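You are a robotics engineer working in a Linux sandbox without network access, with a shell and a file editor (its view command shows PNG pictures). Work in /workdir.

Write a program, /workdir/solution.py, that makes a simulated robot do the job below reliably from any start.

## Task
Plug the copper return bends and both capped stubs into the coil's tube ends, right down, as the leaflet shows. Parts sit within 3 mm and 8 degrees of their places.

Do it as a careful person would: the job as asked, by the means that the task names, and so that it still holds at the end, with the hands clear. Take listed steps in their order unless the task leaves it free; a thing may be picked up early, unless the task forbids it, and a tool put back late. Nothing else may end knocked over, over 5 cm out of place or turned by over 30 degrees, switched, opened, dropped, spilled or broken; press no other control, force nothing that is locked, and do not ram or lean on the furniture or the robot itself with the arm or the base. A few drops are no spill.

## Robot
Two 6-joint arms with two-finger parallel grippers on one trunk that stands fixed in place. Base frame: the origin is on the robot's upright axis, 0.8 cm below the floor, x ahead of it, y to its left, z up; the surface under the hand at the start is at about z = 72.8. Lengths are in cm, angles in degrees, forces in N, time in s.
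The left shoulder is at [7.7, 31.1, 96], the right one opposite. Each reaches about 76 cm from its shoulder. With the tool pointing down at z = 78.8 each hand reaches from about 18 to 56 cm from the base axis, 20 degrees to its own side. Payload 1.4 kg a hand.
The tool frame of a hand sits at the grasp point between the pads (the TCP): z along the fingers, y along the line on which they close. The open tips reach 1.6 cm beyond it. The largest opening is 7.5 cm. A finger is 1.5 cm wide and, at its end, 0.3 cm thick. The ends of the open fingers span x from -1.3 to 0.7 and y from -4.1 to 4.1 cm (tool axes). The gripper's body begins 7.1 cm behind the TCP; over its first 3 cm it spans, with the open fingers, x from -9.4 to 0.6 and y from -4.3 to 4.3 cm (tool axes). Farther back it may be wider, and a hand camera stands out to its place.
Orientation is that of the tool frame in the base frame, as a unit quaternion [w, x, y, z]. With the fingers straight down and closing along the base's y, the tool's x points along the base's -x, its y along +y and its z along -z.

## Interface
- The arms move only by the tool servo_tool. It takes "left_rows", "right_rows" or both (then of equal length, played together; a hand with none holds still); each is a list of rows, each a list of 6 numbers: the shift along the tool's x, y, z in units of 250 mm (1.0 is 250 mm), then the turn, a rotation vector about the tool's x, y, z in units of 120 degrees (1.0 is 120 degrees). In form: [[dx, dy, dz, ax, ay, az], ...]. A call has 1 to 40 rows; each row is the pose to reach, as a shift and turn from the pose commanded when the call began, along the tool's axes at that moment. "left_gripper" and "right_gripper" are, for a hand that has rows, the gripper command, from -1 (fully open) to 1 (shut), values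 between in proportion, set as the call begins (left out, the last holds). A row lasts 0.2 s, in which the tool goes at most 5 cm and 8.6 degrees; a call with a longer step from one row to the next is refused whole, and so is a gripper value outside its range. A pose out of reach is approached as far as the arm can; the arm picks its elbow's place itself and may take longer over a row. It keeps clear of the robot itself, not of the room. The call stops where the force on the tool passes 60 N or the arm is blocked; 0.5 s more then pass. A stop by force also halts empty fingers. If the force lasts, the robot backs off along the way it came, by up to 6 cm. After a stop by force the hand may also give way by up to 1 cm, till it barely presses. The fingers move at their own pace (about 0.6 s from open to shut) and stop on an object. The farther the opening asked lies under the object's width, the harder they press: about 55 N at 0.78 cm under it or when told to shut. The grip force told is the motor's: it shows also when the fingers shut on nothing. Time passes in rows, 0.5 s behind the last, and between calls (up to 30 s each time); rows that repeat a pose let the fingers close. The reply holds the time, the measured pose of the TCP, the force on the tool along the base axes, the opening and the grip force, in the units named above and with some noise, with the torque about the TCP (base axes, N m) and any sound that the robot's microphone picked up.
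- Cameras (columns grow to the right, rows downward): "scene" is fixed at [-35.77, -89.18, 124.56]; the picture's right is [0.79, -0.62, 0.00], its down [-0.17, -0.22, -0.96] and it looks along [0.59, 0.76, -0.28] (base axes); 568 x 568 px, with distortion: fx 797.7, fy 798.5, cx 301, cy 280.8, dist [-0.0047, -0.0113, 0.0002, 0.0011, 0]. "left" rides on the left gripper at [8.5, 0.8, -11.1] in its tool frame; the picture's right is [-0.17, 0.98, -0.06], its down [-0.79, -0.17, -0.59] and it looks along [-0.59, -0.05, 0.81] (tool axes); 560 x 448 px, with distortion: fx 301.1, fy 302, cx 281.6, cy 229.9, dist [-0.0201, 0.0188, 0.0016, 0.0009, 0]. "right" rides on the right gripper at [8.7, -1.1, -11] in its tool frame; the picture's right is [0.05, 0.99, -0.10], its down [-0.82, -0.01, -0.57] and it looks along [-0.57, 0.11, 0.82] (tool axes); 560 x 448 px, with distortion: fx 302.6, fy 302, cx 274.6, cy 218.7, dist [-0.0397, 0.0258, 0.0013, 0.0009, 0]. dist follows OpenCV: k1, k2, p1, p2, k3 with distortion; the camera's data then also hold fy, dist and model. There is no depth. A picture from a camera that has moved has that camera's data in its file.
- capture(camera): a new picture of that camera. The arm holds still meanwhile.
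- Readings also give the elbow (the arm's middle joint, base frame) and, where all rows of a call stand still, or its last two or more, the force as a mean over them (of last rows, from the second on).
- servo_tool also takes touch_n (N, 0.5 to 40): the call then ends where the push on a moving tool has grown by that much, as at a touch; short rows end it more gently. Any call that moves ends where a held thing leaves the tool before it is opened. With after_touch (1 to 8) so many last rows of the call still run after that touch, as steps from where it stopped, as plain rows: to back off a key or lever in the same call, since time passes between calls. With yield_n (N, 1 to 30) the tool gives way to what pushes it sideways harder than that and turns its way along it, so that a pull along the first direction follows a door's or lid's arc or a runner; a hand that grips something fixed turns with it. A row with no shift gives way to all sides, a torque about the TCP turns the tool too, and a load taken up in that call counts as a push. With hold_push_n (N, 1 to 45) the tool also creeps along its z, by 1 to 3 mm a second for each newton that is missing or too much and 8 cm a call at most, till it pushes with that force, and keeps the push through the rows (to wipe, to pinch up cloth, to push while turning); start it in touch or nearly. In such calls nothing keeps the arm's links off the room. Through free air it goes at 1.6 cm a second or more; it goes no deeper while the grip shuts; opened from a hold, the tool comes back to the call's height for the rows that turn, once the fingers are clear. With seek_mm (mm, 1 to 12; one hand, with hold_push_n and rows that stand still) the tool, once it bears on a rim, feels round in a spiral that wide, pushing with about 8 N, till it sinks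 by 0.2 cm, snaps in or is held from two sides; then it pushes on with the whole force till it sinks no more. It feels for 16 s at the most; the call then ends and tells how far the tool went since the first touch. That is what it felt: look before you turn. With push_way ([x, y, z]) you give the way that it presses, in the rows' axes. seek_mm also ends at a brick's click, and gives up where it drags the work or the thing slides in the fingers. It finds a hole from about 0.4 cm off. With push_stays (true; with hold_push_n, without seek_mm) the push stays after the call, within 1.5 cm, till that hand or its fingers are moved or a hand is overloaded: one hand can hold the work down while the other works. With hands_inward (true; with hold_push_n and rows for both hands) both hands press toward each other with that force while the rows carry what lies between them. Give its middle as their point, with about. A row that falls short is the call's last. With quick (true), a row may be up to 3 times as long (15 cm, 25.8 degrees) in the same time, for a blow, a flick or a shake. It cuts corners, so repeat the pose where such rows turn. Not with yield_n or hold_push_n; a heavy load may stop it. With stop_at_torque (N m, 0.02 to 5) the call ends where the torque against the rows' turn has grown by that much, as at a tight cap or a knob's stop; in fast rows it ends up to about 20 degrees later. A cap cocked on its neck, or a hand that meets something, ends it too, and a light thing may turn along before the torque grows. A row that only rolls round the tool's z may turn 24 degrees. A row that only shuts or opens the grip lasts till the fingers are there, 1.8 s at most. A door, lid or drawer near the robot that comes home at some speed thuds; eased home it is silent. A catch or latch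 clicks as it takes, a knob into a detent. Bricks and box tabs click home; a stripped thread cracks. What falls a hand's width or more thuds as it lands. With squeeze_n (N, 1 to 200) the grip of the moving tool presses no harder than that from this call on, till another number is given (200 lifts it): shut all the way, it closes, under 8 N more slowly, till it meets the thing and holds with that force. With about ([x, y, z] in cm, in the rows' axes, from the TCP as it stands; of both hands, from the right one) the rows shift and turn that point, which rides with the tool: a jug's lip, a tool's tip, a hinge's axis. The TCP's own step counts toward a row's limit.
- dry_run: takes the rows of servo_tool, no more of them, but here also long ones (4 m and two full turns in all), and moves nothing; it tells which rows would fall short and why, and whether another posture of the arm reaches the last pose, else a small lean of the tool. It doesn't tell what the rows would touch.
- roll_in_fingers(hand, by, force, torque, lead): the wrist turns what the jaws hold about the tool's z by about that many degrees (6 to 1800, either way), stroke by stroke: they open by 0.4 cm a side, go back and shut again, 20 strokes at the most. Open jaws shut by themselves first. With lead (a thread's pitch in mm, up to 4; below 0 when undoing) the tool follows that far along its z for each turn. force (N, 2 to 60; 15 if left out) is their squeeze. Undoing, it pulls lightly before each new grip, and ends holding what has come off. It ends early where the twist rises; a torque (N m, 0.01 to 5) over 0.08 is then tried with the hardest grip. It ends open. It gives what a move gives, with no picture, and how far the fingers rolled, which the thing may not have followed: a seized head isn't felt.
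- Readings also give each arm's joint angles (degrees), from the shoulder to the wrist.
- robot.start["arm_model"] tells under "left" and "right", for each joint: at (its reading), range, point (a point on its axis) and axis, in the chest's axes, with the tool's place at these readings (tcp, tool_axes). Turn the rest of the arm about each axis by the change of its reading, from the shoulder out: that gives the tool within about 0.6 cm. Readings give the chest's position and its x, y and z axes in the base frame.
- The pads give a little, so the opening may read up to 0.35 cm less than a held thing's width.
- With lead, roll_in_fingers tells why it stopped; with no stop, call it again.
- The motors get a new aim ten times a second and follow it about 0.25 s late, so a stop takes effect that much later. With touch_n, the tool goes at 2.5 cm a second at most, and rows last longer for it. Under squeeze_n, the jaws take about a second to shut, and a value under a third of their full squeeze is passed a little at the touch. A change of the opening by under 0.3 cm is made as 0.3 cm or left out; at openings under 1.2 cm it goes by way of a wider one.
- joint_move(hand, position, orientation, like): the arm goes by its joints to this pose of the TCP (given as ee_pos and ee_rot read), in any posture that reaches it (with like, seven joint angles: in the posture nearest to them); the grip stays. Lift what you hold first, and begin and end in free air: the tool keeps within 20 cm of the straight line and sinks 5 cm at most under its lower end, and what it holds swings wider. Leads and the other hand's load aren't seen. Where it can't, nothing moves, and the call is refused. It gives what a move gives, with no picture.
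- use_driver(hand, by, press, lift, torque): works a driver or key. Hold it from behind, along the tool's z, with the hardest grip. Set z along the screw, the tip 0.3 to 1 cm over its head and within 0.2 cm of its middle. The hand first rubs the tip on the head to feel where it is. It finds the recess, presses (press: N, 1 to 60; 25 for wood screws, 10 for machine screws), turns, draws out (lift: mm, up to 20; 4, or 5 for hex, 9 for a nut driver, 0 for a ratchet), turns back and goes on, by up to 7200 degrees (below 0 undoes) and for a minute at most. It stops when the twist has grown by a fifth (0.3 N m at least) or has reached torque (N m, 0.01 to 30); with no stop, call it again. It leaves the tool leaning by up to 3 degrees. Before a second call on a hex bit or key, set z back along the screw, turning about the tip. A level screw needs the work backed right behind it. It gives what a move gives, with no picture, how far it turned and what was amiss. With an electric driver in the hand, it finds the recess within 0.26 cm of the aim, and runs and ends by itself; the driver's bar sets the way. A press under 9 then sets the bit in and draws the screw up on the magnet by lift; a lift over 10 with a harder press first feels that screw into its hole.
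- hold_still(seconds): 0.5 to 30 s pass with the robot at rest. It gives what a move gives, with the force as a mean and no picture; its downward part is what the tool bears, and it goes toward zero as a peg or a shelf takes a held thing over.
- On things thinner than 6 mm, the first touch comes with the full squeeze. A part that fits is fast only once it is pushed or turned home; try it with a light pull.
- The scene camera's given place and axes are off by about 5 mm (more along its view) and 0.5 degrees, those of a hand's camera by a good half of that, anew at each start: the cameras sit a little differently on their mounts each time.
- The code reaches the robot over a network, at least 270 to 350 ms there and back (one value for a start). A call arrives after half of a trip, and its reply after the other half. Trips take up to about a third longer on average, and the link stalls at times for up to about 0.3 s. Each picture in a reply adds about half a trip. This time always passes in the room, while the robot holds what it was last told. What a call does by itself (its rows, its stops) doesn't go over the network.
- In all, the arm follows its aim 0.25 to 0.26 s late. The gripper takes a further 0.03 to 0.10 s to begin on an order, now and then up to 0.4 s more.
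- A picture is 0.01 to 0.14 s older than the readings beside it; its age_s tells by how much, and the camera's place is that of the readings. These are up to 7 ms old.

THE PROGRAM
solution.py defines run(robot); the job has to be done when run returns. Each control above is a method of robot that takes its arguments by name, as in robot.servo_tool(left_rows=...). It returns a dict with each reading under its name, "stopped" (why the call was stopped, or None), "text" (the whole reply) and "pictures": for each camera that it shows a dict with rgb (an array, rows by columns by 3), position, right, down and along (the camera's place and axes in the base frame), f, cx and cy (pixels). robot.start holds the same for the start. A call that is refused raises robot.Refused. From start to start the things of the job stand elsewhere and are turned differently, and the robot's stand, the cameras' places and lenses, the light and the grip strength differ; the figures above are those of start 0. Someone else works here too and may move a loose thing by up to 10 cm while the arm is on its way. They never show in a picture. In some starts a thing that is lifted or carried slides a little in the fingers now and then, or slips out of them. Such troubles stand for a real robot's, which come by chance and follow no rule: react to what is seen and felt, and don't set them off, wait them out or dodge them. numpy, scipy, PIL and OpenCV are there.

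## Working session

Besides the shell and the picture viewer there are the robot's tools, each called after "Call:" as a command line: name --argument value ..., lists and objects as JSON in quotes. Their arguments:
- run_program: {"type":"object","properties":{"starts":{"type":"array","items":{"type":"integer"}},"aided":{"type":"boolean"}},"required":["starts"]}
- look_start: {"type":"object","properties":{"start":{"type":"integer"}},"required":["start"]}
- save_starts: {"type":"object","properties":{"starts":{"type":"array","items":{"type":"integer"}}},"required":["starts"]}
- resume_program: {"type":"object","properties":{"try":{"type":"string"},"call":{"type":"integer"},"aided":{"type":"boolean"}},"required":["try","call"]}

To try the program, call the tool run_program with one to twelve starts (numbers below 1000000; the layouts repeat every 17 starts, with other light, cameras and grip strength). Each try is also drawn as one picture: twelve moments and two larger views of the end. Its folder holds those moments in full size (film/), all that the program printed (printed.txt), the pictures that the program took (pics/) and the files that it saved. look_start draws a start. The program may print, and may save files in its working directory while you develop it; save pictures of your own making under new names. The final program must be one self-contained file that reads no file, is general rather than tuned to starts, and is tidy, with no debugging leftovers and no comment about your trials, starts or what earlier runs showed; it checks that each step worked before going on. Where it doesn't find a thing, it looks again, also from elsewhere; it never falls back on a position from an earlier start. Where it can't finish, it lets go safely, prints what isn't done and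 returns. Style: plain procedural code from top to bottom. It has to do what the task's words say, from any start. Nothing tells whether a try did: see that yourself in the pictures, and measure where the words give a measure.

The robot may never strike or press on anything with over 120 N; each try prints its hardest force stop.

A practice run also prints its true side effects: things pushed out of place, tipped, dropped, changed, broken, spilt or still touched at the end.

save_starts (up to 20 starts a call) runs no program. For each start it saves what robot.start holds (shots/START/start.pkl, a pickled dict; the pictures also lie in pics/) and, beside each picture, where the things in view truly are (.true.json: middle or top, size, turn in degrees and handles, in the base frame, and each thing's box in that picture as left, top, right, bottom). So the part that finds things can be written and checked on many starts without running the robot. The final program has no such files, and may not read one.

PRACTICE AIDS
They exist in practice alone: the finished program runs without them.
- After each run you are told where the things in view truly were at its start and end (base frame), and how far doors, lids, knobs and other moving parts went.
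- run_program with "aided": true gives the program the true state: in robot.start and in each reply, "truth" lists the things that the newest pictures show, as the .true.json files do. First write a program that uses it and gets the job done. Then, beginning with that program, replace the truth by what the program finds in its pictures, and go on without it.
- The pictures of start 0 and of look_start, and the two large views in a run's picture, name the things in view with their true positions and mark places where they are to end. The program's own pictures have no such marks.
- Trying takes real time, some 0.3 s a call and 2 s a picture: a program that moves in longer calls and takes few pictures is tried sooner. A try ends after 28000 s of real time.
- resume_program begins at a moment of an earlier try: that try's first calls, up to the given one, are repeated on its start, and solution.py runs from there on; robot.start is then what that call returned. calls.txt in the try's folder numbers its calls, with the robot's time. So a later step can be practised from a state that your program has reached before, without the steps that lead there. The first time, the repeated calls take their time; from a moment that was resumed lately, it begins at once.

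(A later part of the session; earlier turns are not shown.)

```bash
cd /workdir && cat src/a_base.py
```

```text
"""Plugs the return bends and the capped stubs into the evaporator coil.

All places are kept in the coil's frame: the origin lies amid the rims of the tube ends, x points to the back row,
y to the left and z up.  Its unit is 1/3.6 of the tube pitch, about a centimetre.  Each arm learns from its own
pictures of the coil where that frame is, how large the unit is and how far its joints are off.
"""
from itertools import product

import cv2
import numpy as np
from numpy.linalg import inv, norm, solve
from scipy import ndimage
from scipy.linalg import block_diag
from scipy.optimize import linear_sum_assignment
from scipy.sparse.csgraph import dijkstra
from scipy.spatial.distance import cdist
from scipy.spatial.transform import Rotation

# ---------------------------------------------------------------- shapes and figures

PITCH, CUP_RADIUS, CUP_HEIGHT = 3.6, 0.77, 1.51
HOLES = np.array([[row * PITCH * 3 ** 0.5 / 4, (3.5 - row / 4 - i) * PITCH, 0] for row in (-1, 1) for i in range(8)])
STEPS = [("bend", (9, 10)), ("bend", (11, 12)), ("bend", (13, 14)),          # the leaflet's order: back row,
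         ("bend", (1, 2)), ("bend", (3, 4)), ("bend", (5, 6)),               # front row,
         ("bend", (7, 15)), ("blue", (8,)), ("yellow", (0,))]                # crossover, outlet stub, inlet stub
NAMES = dict(bend="return bend", blue="blue capped outlet stub", yellow="yellow capped inlet stub")
TUBE, SEAT = 0.565, 1.1                                                      # a part's radius; how deep it goes in
BRAZE, LEG, APEX = 1.26, 1.34, 3.14                                          # heights on a bend: ring, arc, arc's top
BENCH, BOARD, RACK = LEVELS = -13.4, -12.5, -11.5                            # heights of the tops
BENCH_EDGE, STRIP = -17.2, (-12, 1.5)                                        # in x; parts are carried over the strip
BOXES = np.array([[(-3.5, -15.6, BOARD), (3.5, 15.6, -CUP_HEIGHT)],          # finned block
                  [(-3.9, -16.4, BOARD), (3.9, 16.4, -4.2)],                 # its end brackets
                  [(-4.8, -16.4, BOARD), (4.8, 16.4, BOARD + 0.6)],          # its foot
                  [(-15.1, -28.3, BENCH), (5.6, 28.3, BOARD)],               # job board
                  [(-14.0, 19.3, BOARD), (4.5, 26.8, RACK)],                 # racks
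                  [(-14.0, -26.8, BOARD), (4.5, -19.3, RACK)]])
COPPER, YELLOW, BLUE, PLAIN = range(4)
PROFILES = {                                                                 # from, to, radius, radius, colour
    "yellow": [(0, 0.95, TUBE, TUBE, COPPER), (0.95, 1.4, 0.6, 0.6, PLAIN), (1.4, 2.05, TUBE, TUBE, COPPER),
               (2.05, 2.55, TUBE, 0.9, PLAIN), (2.55, 4.95, 0.9, 0.9, COPPER), (4.95, 5.6, 0.9, 0.4, PLAIN),
               (5.6, 6.9, 0.57, 0.57, YELLOW)],
    "blue": [(0, 0.95, TUBE, TUBE, COPPER), (0.95, 1.4, 0.6, 0.6, PLAIN), (1.4, 4.35, TUBE, TUBE, COPPER),
             (4.35, 5.65, 1.15, 1.15, PLAIN), (5.65, 6.9, 0.93, 0.93, BLUE)]}
GRIP_HEIGHT = dict(bend=APEX, yellow=4.0, blue=4.5)
WIDTH = dict(bend=2 * TUBE, yellow=1.75, blue=2.2)
GAPE, LIFT, HOVER = 1.2, 2.5, 4.5                                            # spare opening; heights over rest and seat
FINGER = np.array([(0.80, 2.21, -5.40), (0.68, 0.74, -1.59), (0.65, 0.16, 1.60),       # outline, y from the pad
                   (-0.35, -0.05, 1.11), (-1.72, -0.03, -0.28), (-4.57, 0.16, -3.51)])
FINGER_BALLS = np.array([(0.4, 0.1, 1.35, 0.25), (-0.25, 0.1, 1.0, 0.22), (0.35, 0.25, 0.3, 0.3),     # x, y, z, radius
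                         (-0.9, 0.15, 0.3, 0.22), (-1.6, 0.15, -0.4, 0.25), (0.25, 0.4, -1.0, 0.4),
                         (-3.0, 0.2, -2.0, 0.35), (-1.2, 0.35, -1.7, 0.4), (0.1, 0.6, -2.5, 0.6),
                         (-4.5, 0.3, -3.8, 0.5), (-2.3, 0.7, -4.0, 0.8), (-0.1, 0.9, -4.1, 0.9),
                         (-6.5, 0.5, -5.3, 0.7), (-8.7, 0.5, -6.3, 0.9), (-0.4, 1.1, -5.8, 1.3)])
BODY_BALLS = np.array([(x, y, -9, 2.8) for x in (-7.2, -4.4, -1.6) for y in (-2.3, 2.3)] +
                      [(-4.5, 0, -13, 3.7), (-4.5, 0, -17, 4), (3.5, 0, -12.5, 1.8), (9, 0, -12, 3)])
JOINTS = [0, 1, 3, 4, 5, 6]
STIFFNESS = np.array([80, 80, 80, 10, 10, 10.0])                             # N m / rad
FRICTION = np.radians([0.3, 1.3, 1.0, 0.85, 0.8, 0.7])
TOUCH = np.radians(0.6)                                                      # a bow of the shoulder that only touches
RELUCTANCE = [900, 1e6, 150, 3, 3, 3]                                        # to use a joint for fine moves
BACKLASH = np.radians([0.3, 0.1, 0.05, 0.1, 0.17, 0.17])
# An arm's errors: the coil's place, turn and scale, five joint offsets, three sags, three shares of the backlash.
# They are fitted to pictures before any work; the place given here only points the first look straight ahead.
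USUAL_ERRORS = np.r_[50, 0, 85.5, 0, 0, 0, 1.02, np.zeros(5), 0.08, 0.05, 0.35, 0.8, 0.9, 0.8]
ERROR_WIDTHS = np.r_[30, 30, 1.5, 0.3, 0.3, 30, 0.05, 1.2, 1.2, 3, 3, 3, 0.04, 0.06, 0.3, 0.3, 0.5, 0.5]
ROW_UNITS = np.repeat([25, np.radians(120)], 3)
COIL_VIEWS = [(2, 30, 35, 27), (2, 10, 60, 25), (2, -20, 45, 26), (3, -45, 30, 22),    # y, twist, slope, distance
              (4, -75, 45, 20), (8, -95, 15, 21), (5, 65, 25, 22), (3, 95, 45, 21)]
SIDE_VIEWS = [(-10, 3, 0, 38, 0), (-10, 8, 40, 10, 0), (-10, 13, 80, 30, 50),          # x, y, twist, slope, swing
              (-6, 26, 50, 42, 55), (-4, 27, 0, 2, 0), (-7, 27, 0, 50, 0), (-6, 26, -70, 38, -60)]
WIDER_VIEWS = [(-8, 38, 0, 45, -20), (-6, 38, 30, 10, 0), (4, 34, 0, 35, 25), (6, 24, 0, 25, -35), (6, 20, 0, 8, 0),
               (-12, 18, 0, 45, -45), (-10, 0, 0, 45, -35), (-9, 5, 0, 50, 35)]
DOWN = np.diag([-1.0, 1, -1])
RANDOM = np.random.default_rng(0)


class Setback(Exception):
    """A step did not work out."""


# ---------------------------------------------------------------- poses

def unit(v):
    """Vectors scaled to length 1."""
    return v / (norm(v, axis=-1, keepdims=True) + 1e-12)


def spin(vector):
    """The matrix of a rotation vector."""
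    return cv2.Rodrigues(np.asarray(vector, float))[0]


def turn(axis, degrees):
    """The matrix of a turn about x, y or z."""
    return spin(np.eye(3)["xyz".index(axis)] * np.radians(degrees))


def frame(rotation=np.eye(3), place=(0, 0, 0)):
    """A pose as a 4 by 4 matrix."""
    pose = np.eye(4)
    pose[:3, :3], pose[:3, 3] = rotation, place
    return pose


def squared(matrix):
    """The rotation nearest to a matrix."""
    u, _, v = np.linalg.svd(matrix)
    return u @ v


def carry(pose, points):
    """Points given in a pose's own frame, as seen from outside."""
    return np.asarray(points) @ pose[:3, :3].T + pose[:3, 3]


def gap(pose, other):
    """The shift and rotation vector that lead from other to pose."""
    return np.r_[pose[:3, 3] - other[:3, 3], Rotation.from_matrix(pose[:3, :3] @ other[:3, :3].T).as_rotvec()]


def moved(pose, by):
    """The pose after a shift and, if six numbers are given, a rotation about its own origin."""
    return frame(spin(by[3:]) @ pose[:3, :3] if len(by) > 3 else pose[:3, :3], pose[:3, 3] + by[:3])


def raised(pose, height):
    """The pose, higher by so much."""
    return moved(pose, [0, 0, height])


def backed(pose, distance):
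    """The pose, drawn back along its own z."""
    return pose @ frame(place=(0, 0, -distance))


def spread(shift, degrees):
    """The covariance of a pose from its widths in place and in angle."""
    return np.diag(np.r_[np.broadcast_to(shift, 3), np.broadcast_to(np.radians(degrees), 3)] ** 2)


# ---------------------------------------------------------------- the arms' kinematics

def read_pose(reply, side):
    """The tool's pose in the base frame, as a reply tells it."""
    w, x, y, z = reply[side + "_ee_rot"]
    return frame(Rotation.from_quat([x, y, z, w]).as_matrix(), reply[side + "_ee_pos"])


def camera_pose(picture):
    """The camera's pose in the base frame, as a picture tells it."""
    return frame(squared(np.c_[picture["right"], picture["down"], picture["along"]]), picture["position"])


def make_arm(robot, side):
    """An arm's record: its build, its camera's mount, its state and what it has learned of its errors."""
    start = robot.start
    model = start["arm_model"][side]
    chest = frame(squared(np.array(start["chest axes"]).T), start["chest position"])
    at = np.radians(model["at"])[JOINTS]
    tool = chest @ frame(squared(np.array(model["tool_axes"]).T), model["tcp"])
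    picture = start["pictures"].get(side) or robot.capture(camera=side)["pictures"][side]
    mount = inv(tool) @ camera_pose(picture)
    friction = np.array([FRICTION, FRICTION])
    return dict(robot=robot, side=side, sign=1 if side == "left" else -1, at=at, tool=tool,
                points=carry(chest, np.array(model["point"])[JOINTS]), range=np.radians(model["range"])[JOINTS],
                axes=unit(np.array(model["axis"])[JOINTS] @ chest[:3, :3].T),
                told_mount=mount, mount=mount, fingers_seen=False, friction=friction, stiction=1.4 * friction,
                command=at, adrift=False, joints=at, play=np.zeros(6), opening=start[side + "_opening"], held=None,
                sightings=[], errors=USUAL_ERRORS.copy(), fix=np.zeros(6))


def forward(arm, joints):
    """The tool's pose in the base frame, its Jacobian and a point of each joint."""
    rotation, shift = np.eye(3), np.zeros(3)
    axes, points = np.empty((6, 3)), np.empty((6, 3))
    for i, change in enumerate(joints - arm["at"]):
        axes[i], points[i] = rotation @ arm["axes"][i], rotation @ arm["points"][i] + shift
        rotation = rotation @ spin(arm["axes"][i] * change)
        shift = points[i] - rotation @ arm["points"][i]
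    pose = frame(rotation, shift) @ arm["tool"]
    lever = pose[:3, 3] - points
    swing = axes[:, [1, 2, 0]] * lever[:, [2, 0, 1]] - axes[:, [2, 0, 1]] * lever[:, [1, 2, 0]]
    return pose, np.vstack([swing.T, axes.T]), points


def link_angles(arm, joints, play, errors):
    """Where the links truly stand: the readings with their offsets, the sag under weight and the gears' play."""
    pose, jacobian, points = forward(arm, joints)
    centres = np.array([(points[1] + points[2]) / 2, (points[2] + points[3]) / 2, carry(pose, [-4.5, 0, -13])])
    outward = np.array([jacobian[4, 1], -jacobian[3, 1], 0])
    weights = np.array([0.13, 0.09, 0.14])
    torque = np.array([weights[i:] @ ((centres[i:] - points[i + 1]) @ outward) for i in range(3)])
    slack = BACKLASH * play * np.r_[errors[15], 1, 1, 1, errors[16:18]]
    return joints + np.radians(np.r_[0, errors[7:12]] + np.r_[0, errors[12:15] * torque, 0, 0]) + slack


def to_coil(errors, pose):
    """A pose in the base frame, put into the coil's frame."""
    pose = inv(frame(spin(np.radians(errors[3:6])), errors[:3])) @ pose
    return frame(pose[:3, :3], pose[:3, 3] / errors[6])


def to_base(errors, pose):
    """A pose in the coil's frame, put into the base frame."""
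    return frame(spin(np.radians(errors[3:6])), errors[:3]) @ frame(pose[:3, :3], pose[:3, 3] * errors[6])


def tool_at(arm, joints, play=0.0):
    """The tool's true pose at these readings of the joints."""
    return to_coil(arm["errors"], forward(arm, link_angles(arm, joints, play, arm["errors"]))[0])


def tool_pose(arm):
    """The tool's pose now, corrected by the last picture."""
    return moved(tool_at(arm, arm["joints"], arm["play"]), arm["fix"])


def coil_jacobian(arm, joints):
    """How the tool shifts and turns with each joint, in the coil's frame."""
    errors = arm["errors"]
    jacobian, back = forward(arm, link_angles(arm, joints, 0.0, errors))[1], spin(-np.radians(errors[3:6]))
    return np.vstack([back @ jacobian[:3] / errors[6], back @ jacobian[3:]])


def camera_mount(arm):
    """The camera's pose on the tool, in the coil's unit."""
    return frame(arm["mount"][:3, :3], arm["mount"][:3, 3] / arm["errors"][6])


def inverse(arm, pose, joints=None):
    """Joint angles for a pose in the base frame, limits aside; None if there are none."""
    if joints is None:
        wrist = carry(pose, [-4.5, 0, -16.5]) - arm["points"][0]
        if norm(wrist) > 63:
            return None
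        joints = np.r_[np.arctan2(wrist[1], wrist[0]) * arm["axes"][0, 2], np.radians([35, 75, 40, 90, 0])]
        rest, jacobian, _ = forward(arm, joints)
        joints[5] = gap(pose, rest)[3:] @ jacobian[3:, 5]
    weight = np.array([1, 1, 1, 20, 20, 20.0])
    for _ in range(14):
        now, jacobian, _ = forward(arm, joints)
        miss = gap(pose, now) * weight
        if norm(miss) < 2e-3:
            return joints
        jacobian = jacobian * weight[:, None]
        step = solve(jacobian.T @ jacobian + 0.05 * np.eye(6), jacobian.T @ miss)
        joints = joints + step * min(1, 0.6 / np.abs(step).max())
    return None


def leeway(arm, joints):
    """Degrees to the nearest joint limit or to a stretched elbow."""
    return np.degrees(min((joints - arm["range"][:, 0]).min(), (arm["range"][:, 1] - joints).min(),
                          joints[2] - 0.3, 1.35 - abs(joints[4] - np.pi / 2)))


def reach(arm, pose, near=None, margin=5.0):
    """The readings at which the tool truly has this pose in the coil's frame; None if out of reach."""
    links = inverse(arm, to_base(arm["errors"], pose), near)
    if links is None:
        return None
    joints = 2 * links - link_angles(arm, links, 0.0, arm["errors"])
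    return joints if leeway(arm, joints) > margin else None


def note_joints(arm, joints):
    """Keeps new joint angles; the gears' play follows them and the last picture's correction fades."""
    change = joints - arm["joints"]
    arm["play"] = np.clip(arm["play"] - change / BACKLASH, -1, 1)
    arm["fix"] = arm["fix"] * np.exp(-(norm(change) / 0.5) ** 2)
    arm["joints"] = joints


def note_reply(arm, reply):
    """Keeps a reply's readings; the told pose sharpens the rounded joint angles."""
    joints = np.radians(reply[arm["side"] + "_joint angles"])[JOINTS]
    pose, jacobian, _ = forward(arm, joints)
    weight = np.array([100, 100, 100, 900, 900, 900.0])
    jacobian, miss = jacobian * weight[:, None], gap(read_pose(reply, arm["side"]), pose) * weight
    note_joints(arm, joints + solve(jacobian.T @ jacobian + 1200 ** 2 * np.eye(6), jacobian.T @ miss))
    arm["opening"] = reply[arm["side"] + "_opening"]


def pose_doubt(arm):
    """Covariance of the tool's pose as reckoned from the joints."""
    jacobian = coil_jacobian(arm, arm["joints"]) * np.radians([0.14, 0.08, 0.08, 0.15, 0.2, 0.2])
    return jacobian @ jacobian.T + spread(0.06, 0.15)


def calibrate(arm):
    """Fits the coil's place and size and the joints' errors to all sightings of the coil."""
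    def misses(errors):
        rows = []
        for seen in arm["sightings"]:
            pose = forward(arm, link_angles(arm, seen["joints"], seen["play"], errors))[0] @ arm["mount"]
            rows.append(seen["weight"] @ gap(seen["tool"], to_coil(errors, pose) @ inv(seen["mount"])))
        return np.array(rows)

    errors = arm["errors"]
    for round_ in range(4):
        miss = misses(errors)
        slope = np.array([(misses(errors + 1e-4 * e) - miss).ravel() / 1e-4 for e in np.eye(len(errors))]).T
        trust = np.repeat(1 / (1 + (miss ** 2).mean(1) / 6 * (round_ > 1)), 6)
        errors = errors - solve(slope.T @ (slope * trust[:, None]) + np.diag(ERROR_WIDTHS ** -2.0),
                                slope.T @ (trust * miss.ravel()) + (errors - USUAL_ERRORS) / ERROR_WIDTHS ** 2)
    arm["errors"], arm["fix"] = errors, np.zeros(6)
    return np.sqrt((misses(errors) ** 2).mean(1))
```

```bash
cd /workdir && cat src/c_motion.py; cat dev/ed.py; df -h /workdir | tail -1; ls runs
```

```text
# ---------------------------------------------------------------- keeping clear

def placed_balls(pose, balls):
    """Balls (x, y, z, radius) of a body that has this pose."""
    return np.c_[carry(pose, balls[:, :3]), balls[:, 3]]


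def hand_balls(opening):
    """Balls that fill the hand, in the tool's frame."""
    fingers = FINGER_BALLS + [0, opening / 2, 0, 0]
    return np.vstack([fingers, fingers * [1, -1, 1, 1], BODY_BALLS])


def link_balls(arm, joints):
    """Balls that fill the arm from its foot to the wrist."""
    points, errors = forward(arm, joints)[2], arm["errors"]
    points = np.vstack([points[:1], np.linspace(*points[1:3], 6)[:-1], np.linspace(*points[2:4], 5), points[4:]])
    return np.c_[(points - errors[:3]) @ spin(np.radians(errors[3:6])) / errors[6], np.full(len(points), 4.5)]


def shoulder(arm):
    """The place of the arm's foot."""
    return link_balls(arm, arm["joints"])[0, :3]


def thing_balls(things):
    """Balls that fill the things."""
    balls = [placed_balls(thing["pose"], SHAPES[thing["kind"]]["balls"][::2]) for thing in things]
    return np.vstack([np.zeros((0, 4)), *balls])


def held_pose(arm):
    """The pose of the held part."""
    return tool_pose(arm) @ arm["held"]["pose"]


def load_balls(arm):
    """The hand with what it holds, in the tool's frame."""
    return np.vstack([hand_balls(arm["opening"])] + ([thing_balls([arm["held"]])] if arm["held"] else []))


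def all_but(job, part=None):
    """All loose and seated parts but this one."""
    return [thing for thing in job["loose"] + job["seated"] if thing is not part]


def open_seats(job):
    """The seats still to be filled, in the leaflet's order."""
    return [seat for seat in job["seats"] if not any(seat is taken for taken in job["seated"])]


def on_coil(part):
    """Whether a loose part lies up on the tube ends."""
    return part["pose"][2, 3] > -4


def arm_balls(arm, joints):
    """Balls that fill the whole arm and its load."""
    return np.vstack([placed_balls(tool_at(arm, joints), load_balls(arm)), link_balls(arm, joints)])


def padded(balls):
    """The room that one arm leaves round the other."""
    return balls * [1, 1, 1, 1.45] + [0, 0, 0, 1.3]


def obstacles(job, arm):
    """Balls that fill the tube ends, the parts and the other arm."""
    other = arm["partner"]
    return np.vstack([thing_balls([CUPS] + all_but(job)), padded(arm_balls(other, other["joints"]))])


def free_space(arm, balls, others):
    """Each ball's distance from the bench, the coil, the leaflet, the tools behind, the robot's stand and others."""
    points, (x, y, z) = balls[:, :3], balls[:, :3].T
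    outside = np.maximum(BOXES[:, 0] - points[:, None], points[:, None] - BOXES[:, 1])
    base = carry(to_base(arm["errors"], np.eye(4)), points * arm["errors"][6])
    return np.min([(norm(np.maximum(outside, 0), axis=2) + np.minimum(outside.max(2), 0)).min(1), z - BENCH,
                   np.max([(5.7 + 0.5 * (z - BENCH) - x) * 0.89, y - 10, -36 - y, z - BENCH - 27], 0),
                   np.maximum(8 - x, z - BENCH - 4), np.max([2.5 - x, y + 36, z - BENCH - 3.5], 0),
                   np.minimum(np.maximum(base[:, 0] - 15, base[:, 2] - 90), base[:, 0] - 5),
                   (cdist(points, others[:, :3]) - others[:, 3]).min(1)], 0) - balls[:, 3]


def link_room(arm, joints, hand, others):
    """How far the forearm is from all things, and the hand's balls from the upper arm."""
    links = link_balls(arm, joints)
    return min(free_space(arm, links[7:], others).min(), (cdist(links[:5, :3], hand[:, :3]) - hand[:, 3]).min() - 4.5)


def clearance(arm, joints, others):
    """How far the arm and its load are from all things."""
    hand = placed_balls(tool_at(arm, joints), load_balls(arm))
    return min(free_space(arm, hand, others).min(), link_room(arm, joints, hand, others))


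def astray(arm, place):
    """How far forward or back a carried part is from the strip of the bench where the hands could take it up again."""
    return place[0] - np.clip(place[0], *STRIP) if arm["held"] else 0


def sweep(arm, start, goal, step):
    """Evenly spaced joint angles after start up to goal; no part of the hand goes much over step between two."""
    poses = [forward(arm, joints)[0] for joints in np.linspace(start, goal, 7)]
    longest = 6 * max(max(norm(d[:3]), 24 * norm(d[3:])) for d in map(gap, poses[1:], poses))
    return list(np.linspace(start, goal, int(longest / step) + 2)[1:])


def passable(arm, start, goal, others, leash):
    """Whether the way between two postures keeps clear; near its ends it may be as tight as they are."""
    ends = [(tool_at(arm, q)[:3, 3], clearance(arm, q, others) - 0.3) for q in (start, goal)]
    leash += max(abs(astray(arm, end)) for end, _ in ends)
    for joints in sweep(arm, start, goal, 1.8)[:-1]:
        place = tool_at(arm, joints)[:3, 3]
        needed = min([2.0] + [room + 0.08 * norm(place - end) for end, room in ends])
        if abs(astray(arm, place)) > leash or clearance(arm, joints, others) < needed:
            return False
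    return True


def way_points(arm, start, goal, leash):
    """Postures worth trying on the way: above both ends, and scattered between them."""
    poses = []
    for share in RANDOM.uniform(-0.1, 1.1, 60):
        joints = start + share * (goal - start) + RANDOM.normal([0, -0.25, -0.1, 0.1, 0, 0], 0.3) * RANDOM.random()
        poses.append((tool_at(arm, joints), joints))
    for joints, height, pull in product((start, goal), (4, 9, 14, 18, 23), (0, 4, 9, -4)):
        pose = tool_at(arm, joints)
        poses.append((moved(pose, unit((shoulder(arm) - pose[:3, 3]) * [1, 1, 0]) * pull + [0, 0, height]), joints))
    found = []
    for pose, joints in poses:
        off = astray(arm, pose[:3, 3])
        found.append(reach(arm, moved(pose, [np.clip(off, -leash / 2, leash / 2) - off, 0, 0]), joints))
    return [joints for joints in found if joints is not None]


def route(arm, goal, others, leash=1.0):
    """The shortest chain of postures found that leads clear of everything to the goal; None if there is none.

    A carried part is kept low, and strays by more than the leash only where there is no other way.
    """
    stops = [arm["joints"], goal]
    if passable(arm, *stops, others, leash):
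        return stops
    stops += [joints for joints in way_points(arm, *stops, leash) if clearance(arm, joints, others) > 2.3]
    places = np.array(stops) * [5, 5, 4, 2, 2, 1]
    heights = np.array([max(0, tool_at(arm, joints)[2, 3] - 7.5) if arm["held"] else 0 for joints in stops])
    lengths, tried = cdist(places, places) + 0.5 + 0.12 * (heights + heights[:, None]), set()
    while len(tried) < 400:
        chain, onward = [0], dijkstra(lengths, indices=1, return_predecessors=True)[1]
        if onward[0] < 0:
            break
        while chain[-1] != 1:
            chain.append(onward[chain[-1]])
        for a, b in set(zip(chain, chain[1:])) - tried:
            tried.add((a, b))
            if not passable(arm, stops[a], stops[b], others, leash):
                lengths[a, b] = lengths[b, a] = 0
                break
        else:
            return [stops[i] for i in chain]
    return route(arm, goal, others, 4 * leash) if leash < 10 else None


# ---------------------------------------------------------------- moving

def send(arm, commands, opening=None):
    """Sends joint commands as rows; gives why the call ended early, if it did."""
    side, origin = arm["side"], inv(forward(arm, arm["command"])[0])
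    order = {side + "_rows": [(gap(origin @ forward(arm, c)[0], np.eye(4)) / ROW_UNITS).tolist() for c in commands]}
    if opening is not None:
        order[side + "_gripper"] = float(np.clip(1 - opening / 3.75, -1, 1))
    try:
        reply = arm["robot"].servo_tool(quick=True, **order)
    except arm["robot"].Refused as refusal:
        raise Setback(f"a move was refused: {refusal}")
    arm["command"] = commands[-1]
    note_reply(arm, reply)
    note_reply(arm["partner"], reply)
    return reply["stopped"] or ("out of reach" if "out of reach" in reply["text"] else None)


def anchor(arm):
    """Makes the commanded pose known again by a joint move to where the tool is."""
    pose = forward(arm, arm["joints"])[0]
    arm["command"], arm["adrift"] = arm["joints"], False
    try:
        note_reply(arm, arm["robot"].joint_move(
            hand=arm["side"], position=pose[:3, 3].tolist(), like=np.degrees(np.insert(arm["joints"], 2, 0)).tolist(),
            orientation=np.roll(Rotation.from_matrix(pose[:3, :3]).as_quat(), 1).tolist()))
    except arm["robot"].Refused:
        arm["adrift"] = True


def play(arm, commands, opening=None):
    """Plays joint commands and sees that they ran and that a held part is still there."""
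    trouble = send(arm, sweep(arm, arm["command"], commands[0], 9) + commands[1:], opening)
    if trouble:
        anchor(arm["partner"])
        anchor(arm)
    if arm["held"] and arm["opening"] < 0.45:
        arm["held"] = None
        raise Setback("the part slipped out of the fingers")
    return not trouble


def follow(arm, path, opening=None, rest=2):
    """Leads the joints along a path, with each command ahead by what the joint's friction holds back."""
    commands, before, last, way = [], arm["joints"], arm["joints"], np.zeros(6)
    for joints in path:
        going = np.abs(joints - last) > np.radians(0.12)
        way, last = np.where(going, np.sign(joints - last), way), np.where(going, joints, last)
        commands.append(joints + way * np.where(way > 0, *arm["friction"]))
    commands += commands[-1:] * rest
    if not all(play(arm, commands[first:first + 36], opening) for first in range(0, len(commands), 36)):
        return False
    if np.abs(arm["joints"] - path[-1]).max() > 0.15:
        relax(arm)
        return False
    lag = np.clip((arm["command"] - arm["joints"]) * way, 0.4 * FRICTION, 1.8 * FRICTION)
    telling = np.array([way > 0, way < 0]) & ((arm["joints"] - before) * way > np.radians(0.8))
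    arm["friction"] += 0.4 * (rest == 2) * telling * (lag - arm["friction"])
    return True


def travel(arm, goal, others, opening=None):
    """Goes to a posture round all obstacles."""
    if opening is not None and abs(opening - arm["opening"]) > 0.3:
        play(arm, [arm["command"]] * 3, opening)
    for _ in range(2):
        chain = None if goal is None else route(arm, goal, others)
        if chain is None:
            raise Setback("there is no clear way")
        path = []
        for a, b in zip(chain, chain[1:]):
            stretch = sweep(arm, a, b, 3.0)
            path += [(a + stretch[0]) / 2] + stretch[:-1] + [b - (b - a) / len(stretch) / 3, b]
        arrived = follow(arm, path, rest=3)
        if arm["adrift"]:
            anchor(arm["partner"])
            anchor(arm)
        if arrived:
            return
    raise Setback("the arm was held up")


def line(arm, pose, step):
    """Joint angles along the straight way to a pose, as far as the arm reaches."""
    start, path, way = tool_at(arm, arm["joints"]), [arm["joints"]], gap(pose, tool_pose(arm))
    for share in np.linspace(0, 1, int(max(norm(way[:3]), 15 * norm(way[3:])) / step) + 2)[1:]:
        joints = reach(arm, moved(start, share * way), path[-1], min(1.5, leeway(arm, path[0]) - 0.3))
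        if joints is None:
            break
        path.append(joints)
    return path[1:] or path


def glide(arm, pose, opening=None):
    """Takes the tool straight to a pose close by."""
    if not follow(arm, line(arm, pose, 0.6), opening):
        raise Setback("the arm was held up")


def point_jacobian(arm, point):
    """How a point given in the tool's frame shifts, and how the tool turns, with each joint."""
    jacobian = coil_jacobian(arm, arm["joints"])
    jacobian[:3] += np.cross(jacobian[3:].T, tool_pose(arm)[:3, :3] @ point).T
    return jacobian


def trim(arm, rider, goal, weight, enough, flicks):
    """Brings a frame that rides on the tool to its goal by flicks of the joints that overcome friction by a hair."""
    for _ in range(flicks):
        jacobian = point_jacobian(arm, rider[:3, 3])
        slope, miss = weight @ jacobian, weight @ gap(goal, tool_pose(arm) @ rider)
        damping = np.diag(RELUCTANCE) + 0.02 * np.outer(jacobian[2], jacobian[2])
        change = solve(slope.T @ slope + damping, slope.T @ miss)
        change = np.clip(change, -0.04, 0.04) * (norm(slope, axis=0) * np.abs(change) > enough / 2.5)
        if norm(slope @ change) < enough:
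            return
        calm, way, far = arm["joints"], np.sign(change), np.abs(change) > np.radians(0.7)
        last = calm + far * (change + way * np.where(way > 0, *arm["friction"]))
        flick = np.where(far, last, calm + 2.6 * change + way * np.where(way > 0, *arm["stiction"]))
        play(arm, [calm, flick] + [last] * (1 + far.any()))
        say("    trim", np.degrees(change), np.degrees(arm["joints"] - calm))
        short = np.clip(2 * (calm + change - arm["joints"]) * way, -0.005, 0.005) * ~far
        arm["stiction"] = np.clip(arm["stiction"] + short * [way > 0, way < 0], 0.6 * FRICTION, 2.8 * FRICTION)


def bow(arm, angle, rows=1):
    """Lowers the tool by the shoulder alone; what it meets on the way is only touched."""
    shares = [*np.linspace(0, 1, rows + 1)[1:], 1]
    play(arm, [arm["joints"] + np.eye(6)[1] * (share * angle + arm["friction"][0, 1]) for share in shares])


def wind_up(arm, force):
    """How far the soft joints have to be wound up to give the held part a force straight upward."""
    return point_jacobian(arm, carry(arm["held"]["pose"], [0, 0, APEX]))[2] / 100 * force / STIFFNESS


def push(arm, force):
    """Presses the held part straight down."""
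    command = line(arm, raised(tool_pose(arm), -0.2), 1)[-1] + wind_up(arm, -force)
    play(arm, [(command + arm["command"]) / 2] + [command] * 3)


def pull(arm):
    """Draws the held part out of its holes in short steps, each from where the last ended, so that it cannot jam."""
    heights, force = [tool_pose(arm)[2, 3]], 1.5
    while heights[-1] < heights[0] + SEAT and len(heights) < 9:
        follow(arm, [line(arm, raised(tool_pose(arm), 0.4), 1)[-1] + wind_up(arm, force)], rest=1)
        heights.append(tool_pose(arm)[2, 3])
        force += 3 * (heights[-1] < heights[-2] + 0.15)
    say("pull", np.diff(heights), force)


def relax(arm):
    """Takes the strain off the joints."""
    play(arm, [(arm["joints"] + arm["command"]) / 2, arm["joints"]])
def sub(f,*pairs):
    s=open('/workdir/src/'+f).read()
    for a,b in pairs:
        if isinstance(a,tuple):
            i=s.index(a[0]);a=s[i:s.index(a[1],i) if a[1] else None]
        assert s.count(a)==1,(s.count(a),a)
        s=s.replace(a,b)
    open('/workdir/src/'+f,'w').write(s)
/dev/vda        252G   26G   56G  32% /
002_start1
003_start1
005_start1
005_start14
005_start7
006_start1
007_start4
007_start5
008_start4
009_start1
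009_start17
009_start7
010_start1
010_start17
010_start7
011_start17
011_start5
011_start7
012_start0
012_start10
012_start11
012_start12
012_start13
012_start14
012_start2
012_start3
012_start4
012_start6
012_start8
012_start9
013_start1
013_start14
013_start15
013_start16
013_start5
013_start7
014_start10
014_start14
014_start4
014_start7
015_start0
015_start10
015_start11
015_start12
015_start13
015_start14
015_start16
015_start3
015_start5
015_start6
015_start8
015_start9
016_start18
016_start19
016_start20
016_start21
016_start22
016_start24
016_start26
016_start27
016_start28
016_start31
016_start32
016_start34
017_start21
018_start35
018_start38
018_start39
018_start40
018_start42
018_start43
018_start44
018_start46
018_start47
018_start50
019_start51
019_start53
019_start54
019_start56
019_start57
019_start58
019_start60
019_start66
020_start100
020_start101
020_start102
020_start103
020_start104
020_start105
020_start106
020_start107
020_start108
021_start70
021_start71
021_start73
021_start74
021_start76
021_start77
021_start80
021_start82
021_start84
```

```bash
cd /workdir && cat runs/021_start82/printed.txt | head -30; grep -n "PLAN\|SETBACK\|held\|track" runs/021_start82/note.txt | sed -n '1,400p' | awk '/PLAN 6/{f=1} f' | head -60 | cut -c1-200
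```

```text
Setback with 0 parts in: the part slipped out of the fingers.
Setback with 4 parts in: the part slipped out of the fingers.
Setback with 6 parts in: the held part could not be measured.
Setback with 6 parts in: the held part could not be measured.
Setback with 6 parts in: the held part could not be measured.
Setback with 6 parts in: the held part could not be measured.
Setback with 6 parts in: the held part could not be measured.
Setback with 8 parts in: the part slipped out of the fingers.
Setback with 8 parts in: the part slipped out of the fingers.
Setback with 9 parts in: the arm was held up.
9 of 9 parts are in place.
calls 1058 real 3005 cpu 316
211:[452] PLAN 6 bend left [ -7.  23. -11.] -0.00 (90, 42, -44, 0.5) 2.19 2.96
219:[467] SETBACK the held part could not be measured
221:[476] track left 0.01 0.08 0.02 0.68 False
222:[478] track left -0.04 -0.08 -0.12 0.73 False
223:[482] track right -0.01 0.11 0.01 0.80 False
224:[484] track right 0.00 0.04 0.08 0.70 False
233:[513] PLAN 6 bend left [-11.  -1. -12.] -0.00 (90, 42, -44, 0.5) 2.45 2.96
240:[526] SETBACK the held part could not be measured
242:[535] track left -0.01 0.07 0.07 0.72 False
243:[537] track left -0.06 -0.08 -0.10 0.76 False
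244:[540] track right 0.01 0.10 0.05 0.83 False
245:[542] track right 0.01 0.11 0.12 0.72 False
254:[571] PLAN 6 bend left [ -8.   3. -12.] 0.00 (90, 42, -44, 0.5) 3.57 2.96
263:[587] SETBACK the held part could not be measured
265:[596] track left 0.00 0.03 -0.04 0.68 False
266:[598] track left -0.04 -0.08 -0.13 0.74 False
267:[601] track right -0.01 0.10 0.03 0.82 False
268:[603] track right 0.01 0.11 0.13 0.71 False
277:[632] PLAN 6 bend left [ -8.  14. -12.] -0.00 (90, 42, -44, 0.5) 4.58 2.96
286:[648] SETBACK the held part could not be measured
288:[658] track left -0.03 0.05 -0.04 0.69 False
289:[660] track left -0.05 -0.08 -0.09 0.74 False
290:[663] track right -0.03 0.07 0.00 0.80 False
291:[665] track right -0.02 0.09 0.15 0.72 False
300:[694] PLAN 6 bend left [-10.  14. -12.] -0.00 (90, 42, -44, 0.5) 5.22 2.96
309:[710] SETBACK the held part could not be measured
311:[719] track left -0.02 0.04 0.02 0.70 False
312:[721] track left -0.04 -0.09 -0.05 0.72 False
313:[724] track right -0.02 0.10 0.06 0.83 False
314:[726] track right 0.01 0.10 0.17 0.73 False
323:[755] PLAN 6 bend right [ -7.   1. -12.] 0.00 (79, 27, -22, 0.4) 5.58 2.18
332:[774] track left 0.01 -0.23 -0.36 0.78 False
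333:[776] held [-0.14 -0.06  0.13 -0.31  5.36  0.15] 0.97 [(0.81, 230), (0.86, 137)]
334:[779] held [-0.    0.03  0.01  0.43  0.11  0.17] 0.95 [(0.81, 216), (0.95, 114)]
340:[785] held [-0.05 -0.03 -0.01 -0.48  0.98  0.23] 0.99 [(0.8, 226), (0.9, 125)]
344:[789] held [-0.02 -0.   -0.   -0.27  0.34  0.32] 0.98 [(0.79, 224), (0.94, 124)]
349:[794] held [-0.   -0.02  0.   -0.07  0.24  0.  ] 0.98 [(0.8, 223), (0.91, 126)]
351:[797] held [ 0.    0.02  0.    0.19 -0.12  0.42] 0.98 [(0.81, 217), (0.94, 109)]
353:[801] held [ 0.    0.   -0.    0.24  0.3  -0.24] 0.97 [(0.79, 219), (0.9, 109)]
355:[805] held [-0.   -0.01 -0.   -0.04  0.17 -0.25] 0.96 [(0.81, 217), (0.92, 107)]
358:[809] PLAN 7 blue left [-13. -31. -13.] 1.00 (0, 24, 0, 1.4) 1.58 0.71
366:[829] track right -0.05 0.24 0.32 0.78 False
367:[831] held [-0.05 -0.   -0.07 -0.05 -0.73 11.25] 0.92 [(0.68, 281), (0.78, 146)]
368:[834] held [ 0.04 -0.05 -0.02 -1.5  -0.52  0.01] 0.87 [(0.7, 250), (0.81, 147)]
372:[838] held [-0.01 -0.01  0.   -0.19  0.33 -0.01] 0.87 [(0.69, 247), (0.78, 146)]
374:[841] held [ 0.01 -0.    0.    0.35 -0.21 -0.  ] 0.80 [(0.74, 229), (0.8, 146)]
376:[845] held [ 0.    0.01  0.02  0.13 -0.44  0.01] 0.81 [(0.73, 226), (0.79, 145)]
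379:[849] PLAN 8 yellow left [-14. -23. -12.] 1.00 (0, 24, 0, 1.4) 1.38 0.78
388:[867] SETBACK the part slipped out of the fingers
389:[870] track left 0.02 0.13 0.13 0.63 False
390:[872] track left -0.03 -0.08 -0.02 0.68 False
391:[875] track right 0.04 0.15 0.10 0.77 False
392:[877] track right 0.01 0.15 0.16 0.72 False
403:[906] PLAN 8 yellow right [-15. -23. -11.] 0.10 (0, 80, 0, 0.8) 4.67 2.05
413:[924] TEXT stopped in row 7 (right hand): the held thing left the tool; the commanded pose is now the measured one []
414:[926] SETBACK the part slipped out of the fingers
415:[929] track left 0.05 -0.02 -0.10 0.64 False
416:[931] track left -0.05 -0.04 -0.05 0.66 False
417:[935] track right 0.03 0.17 0.08 0.82 False
418:[937] track right -0.02 0.14 0.11 0.71 False
```

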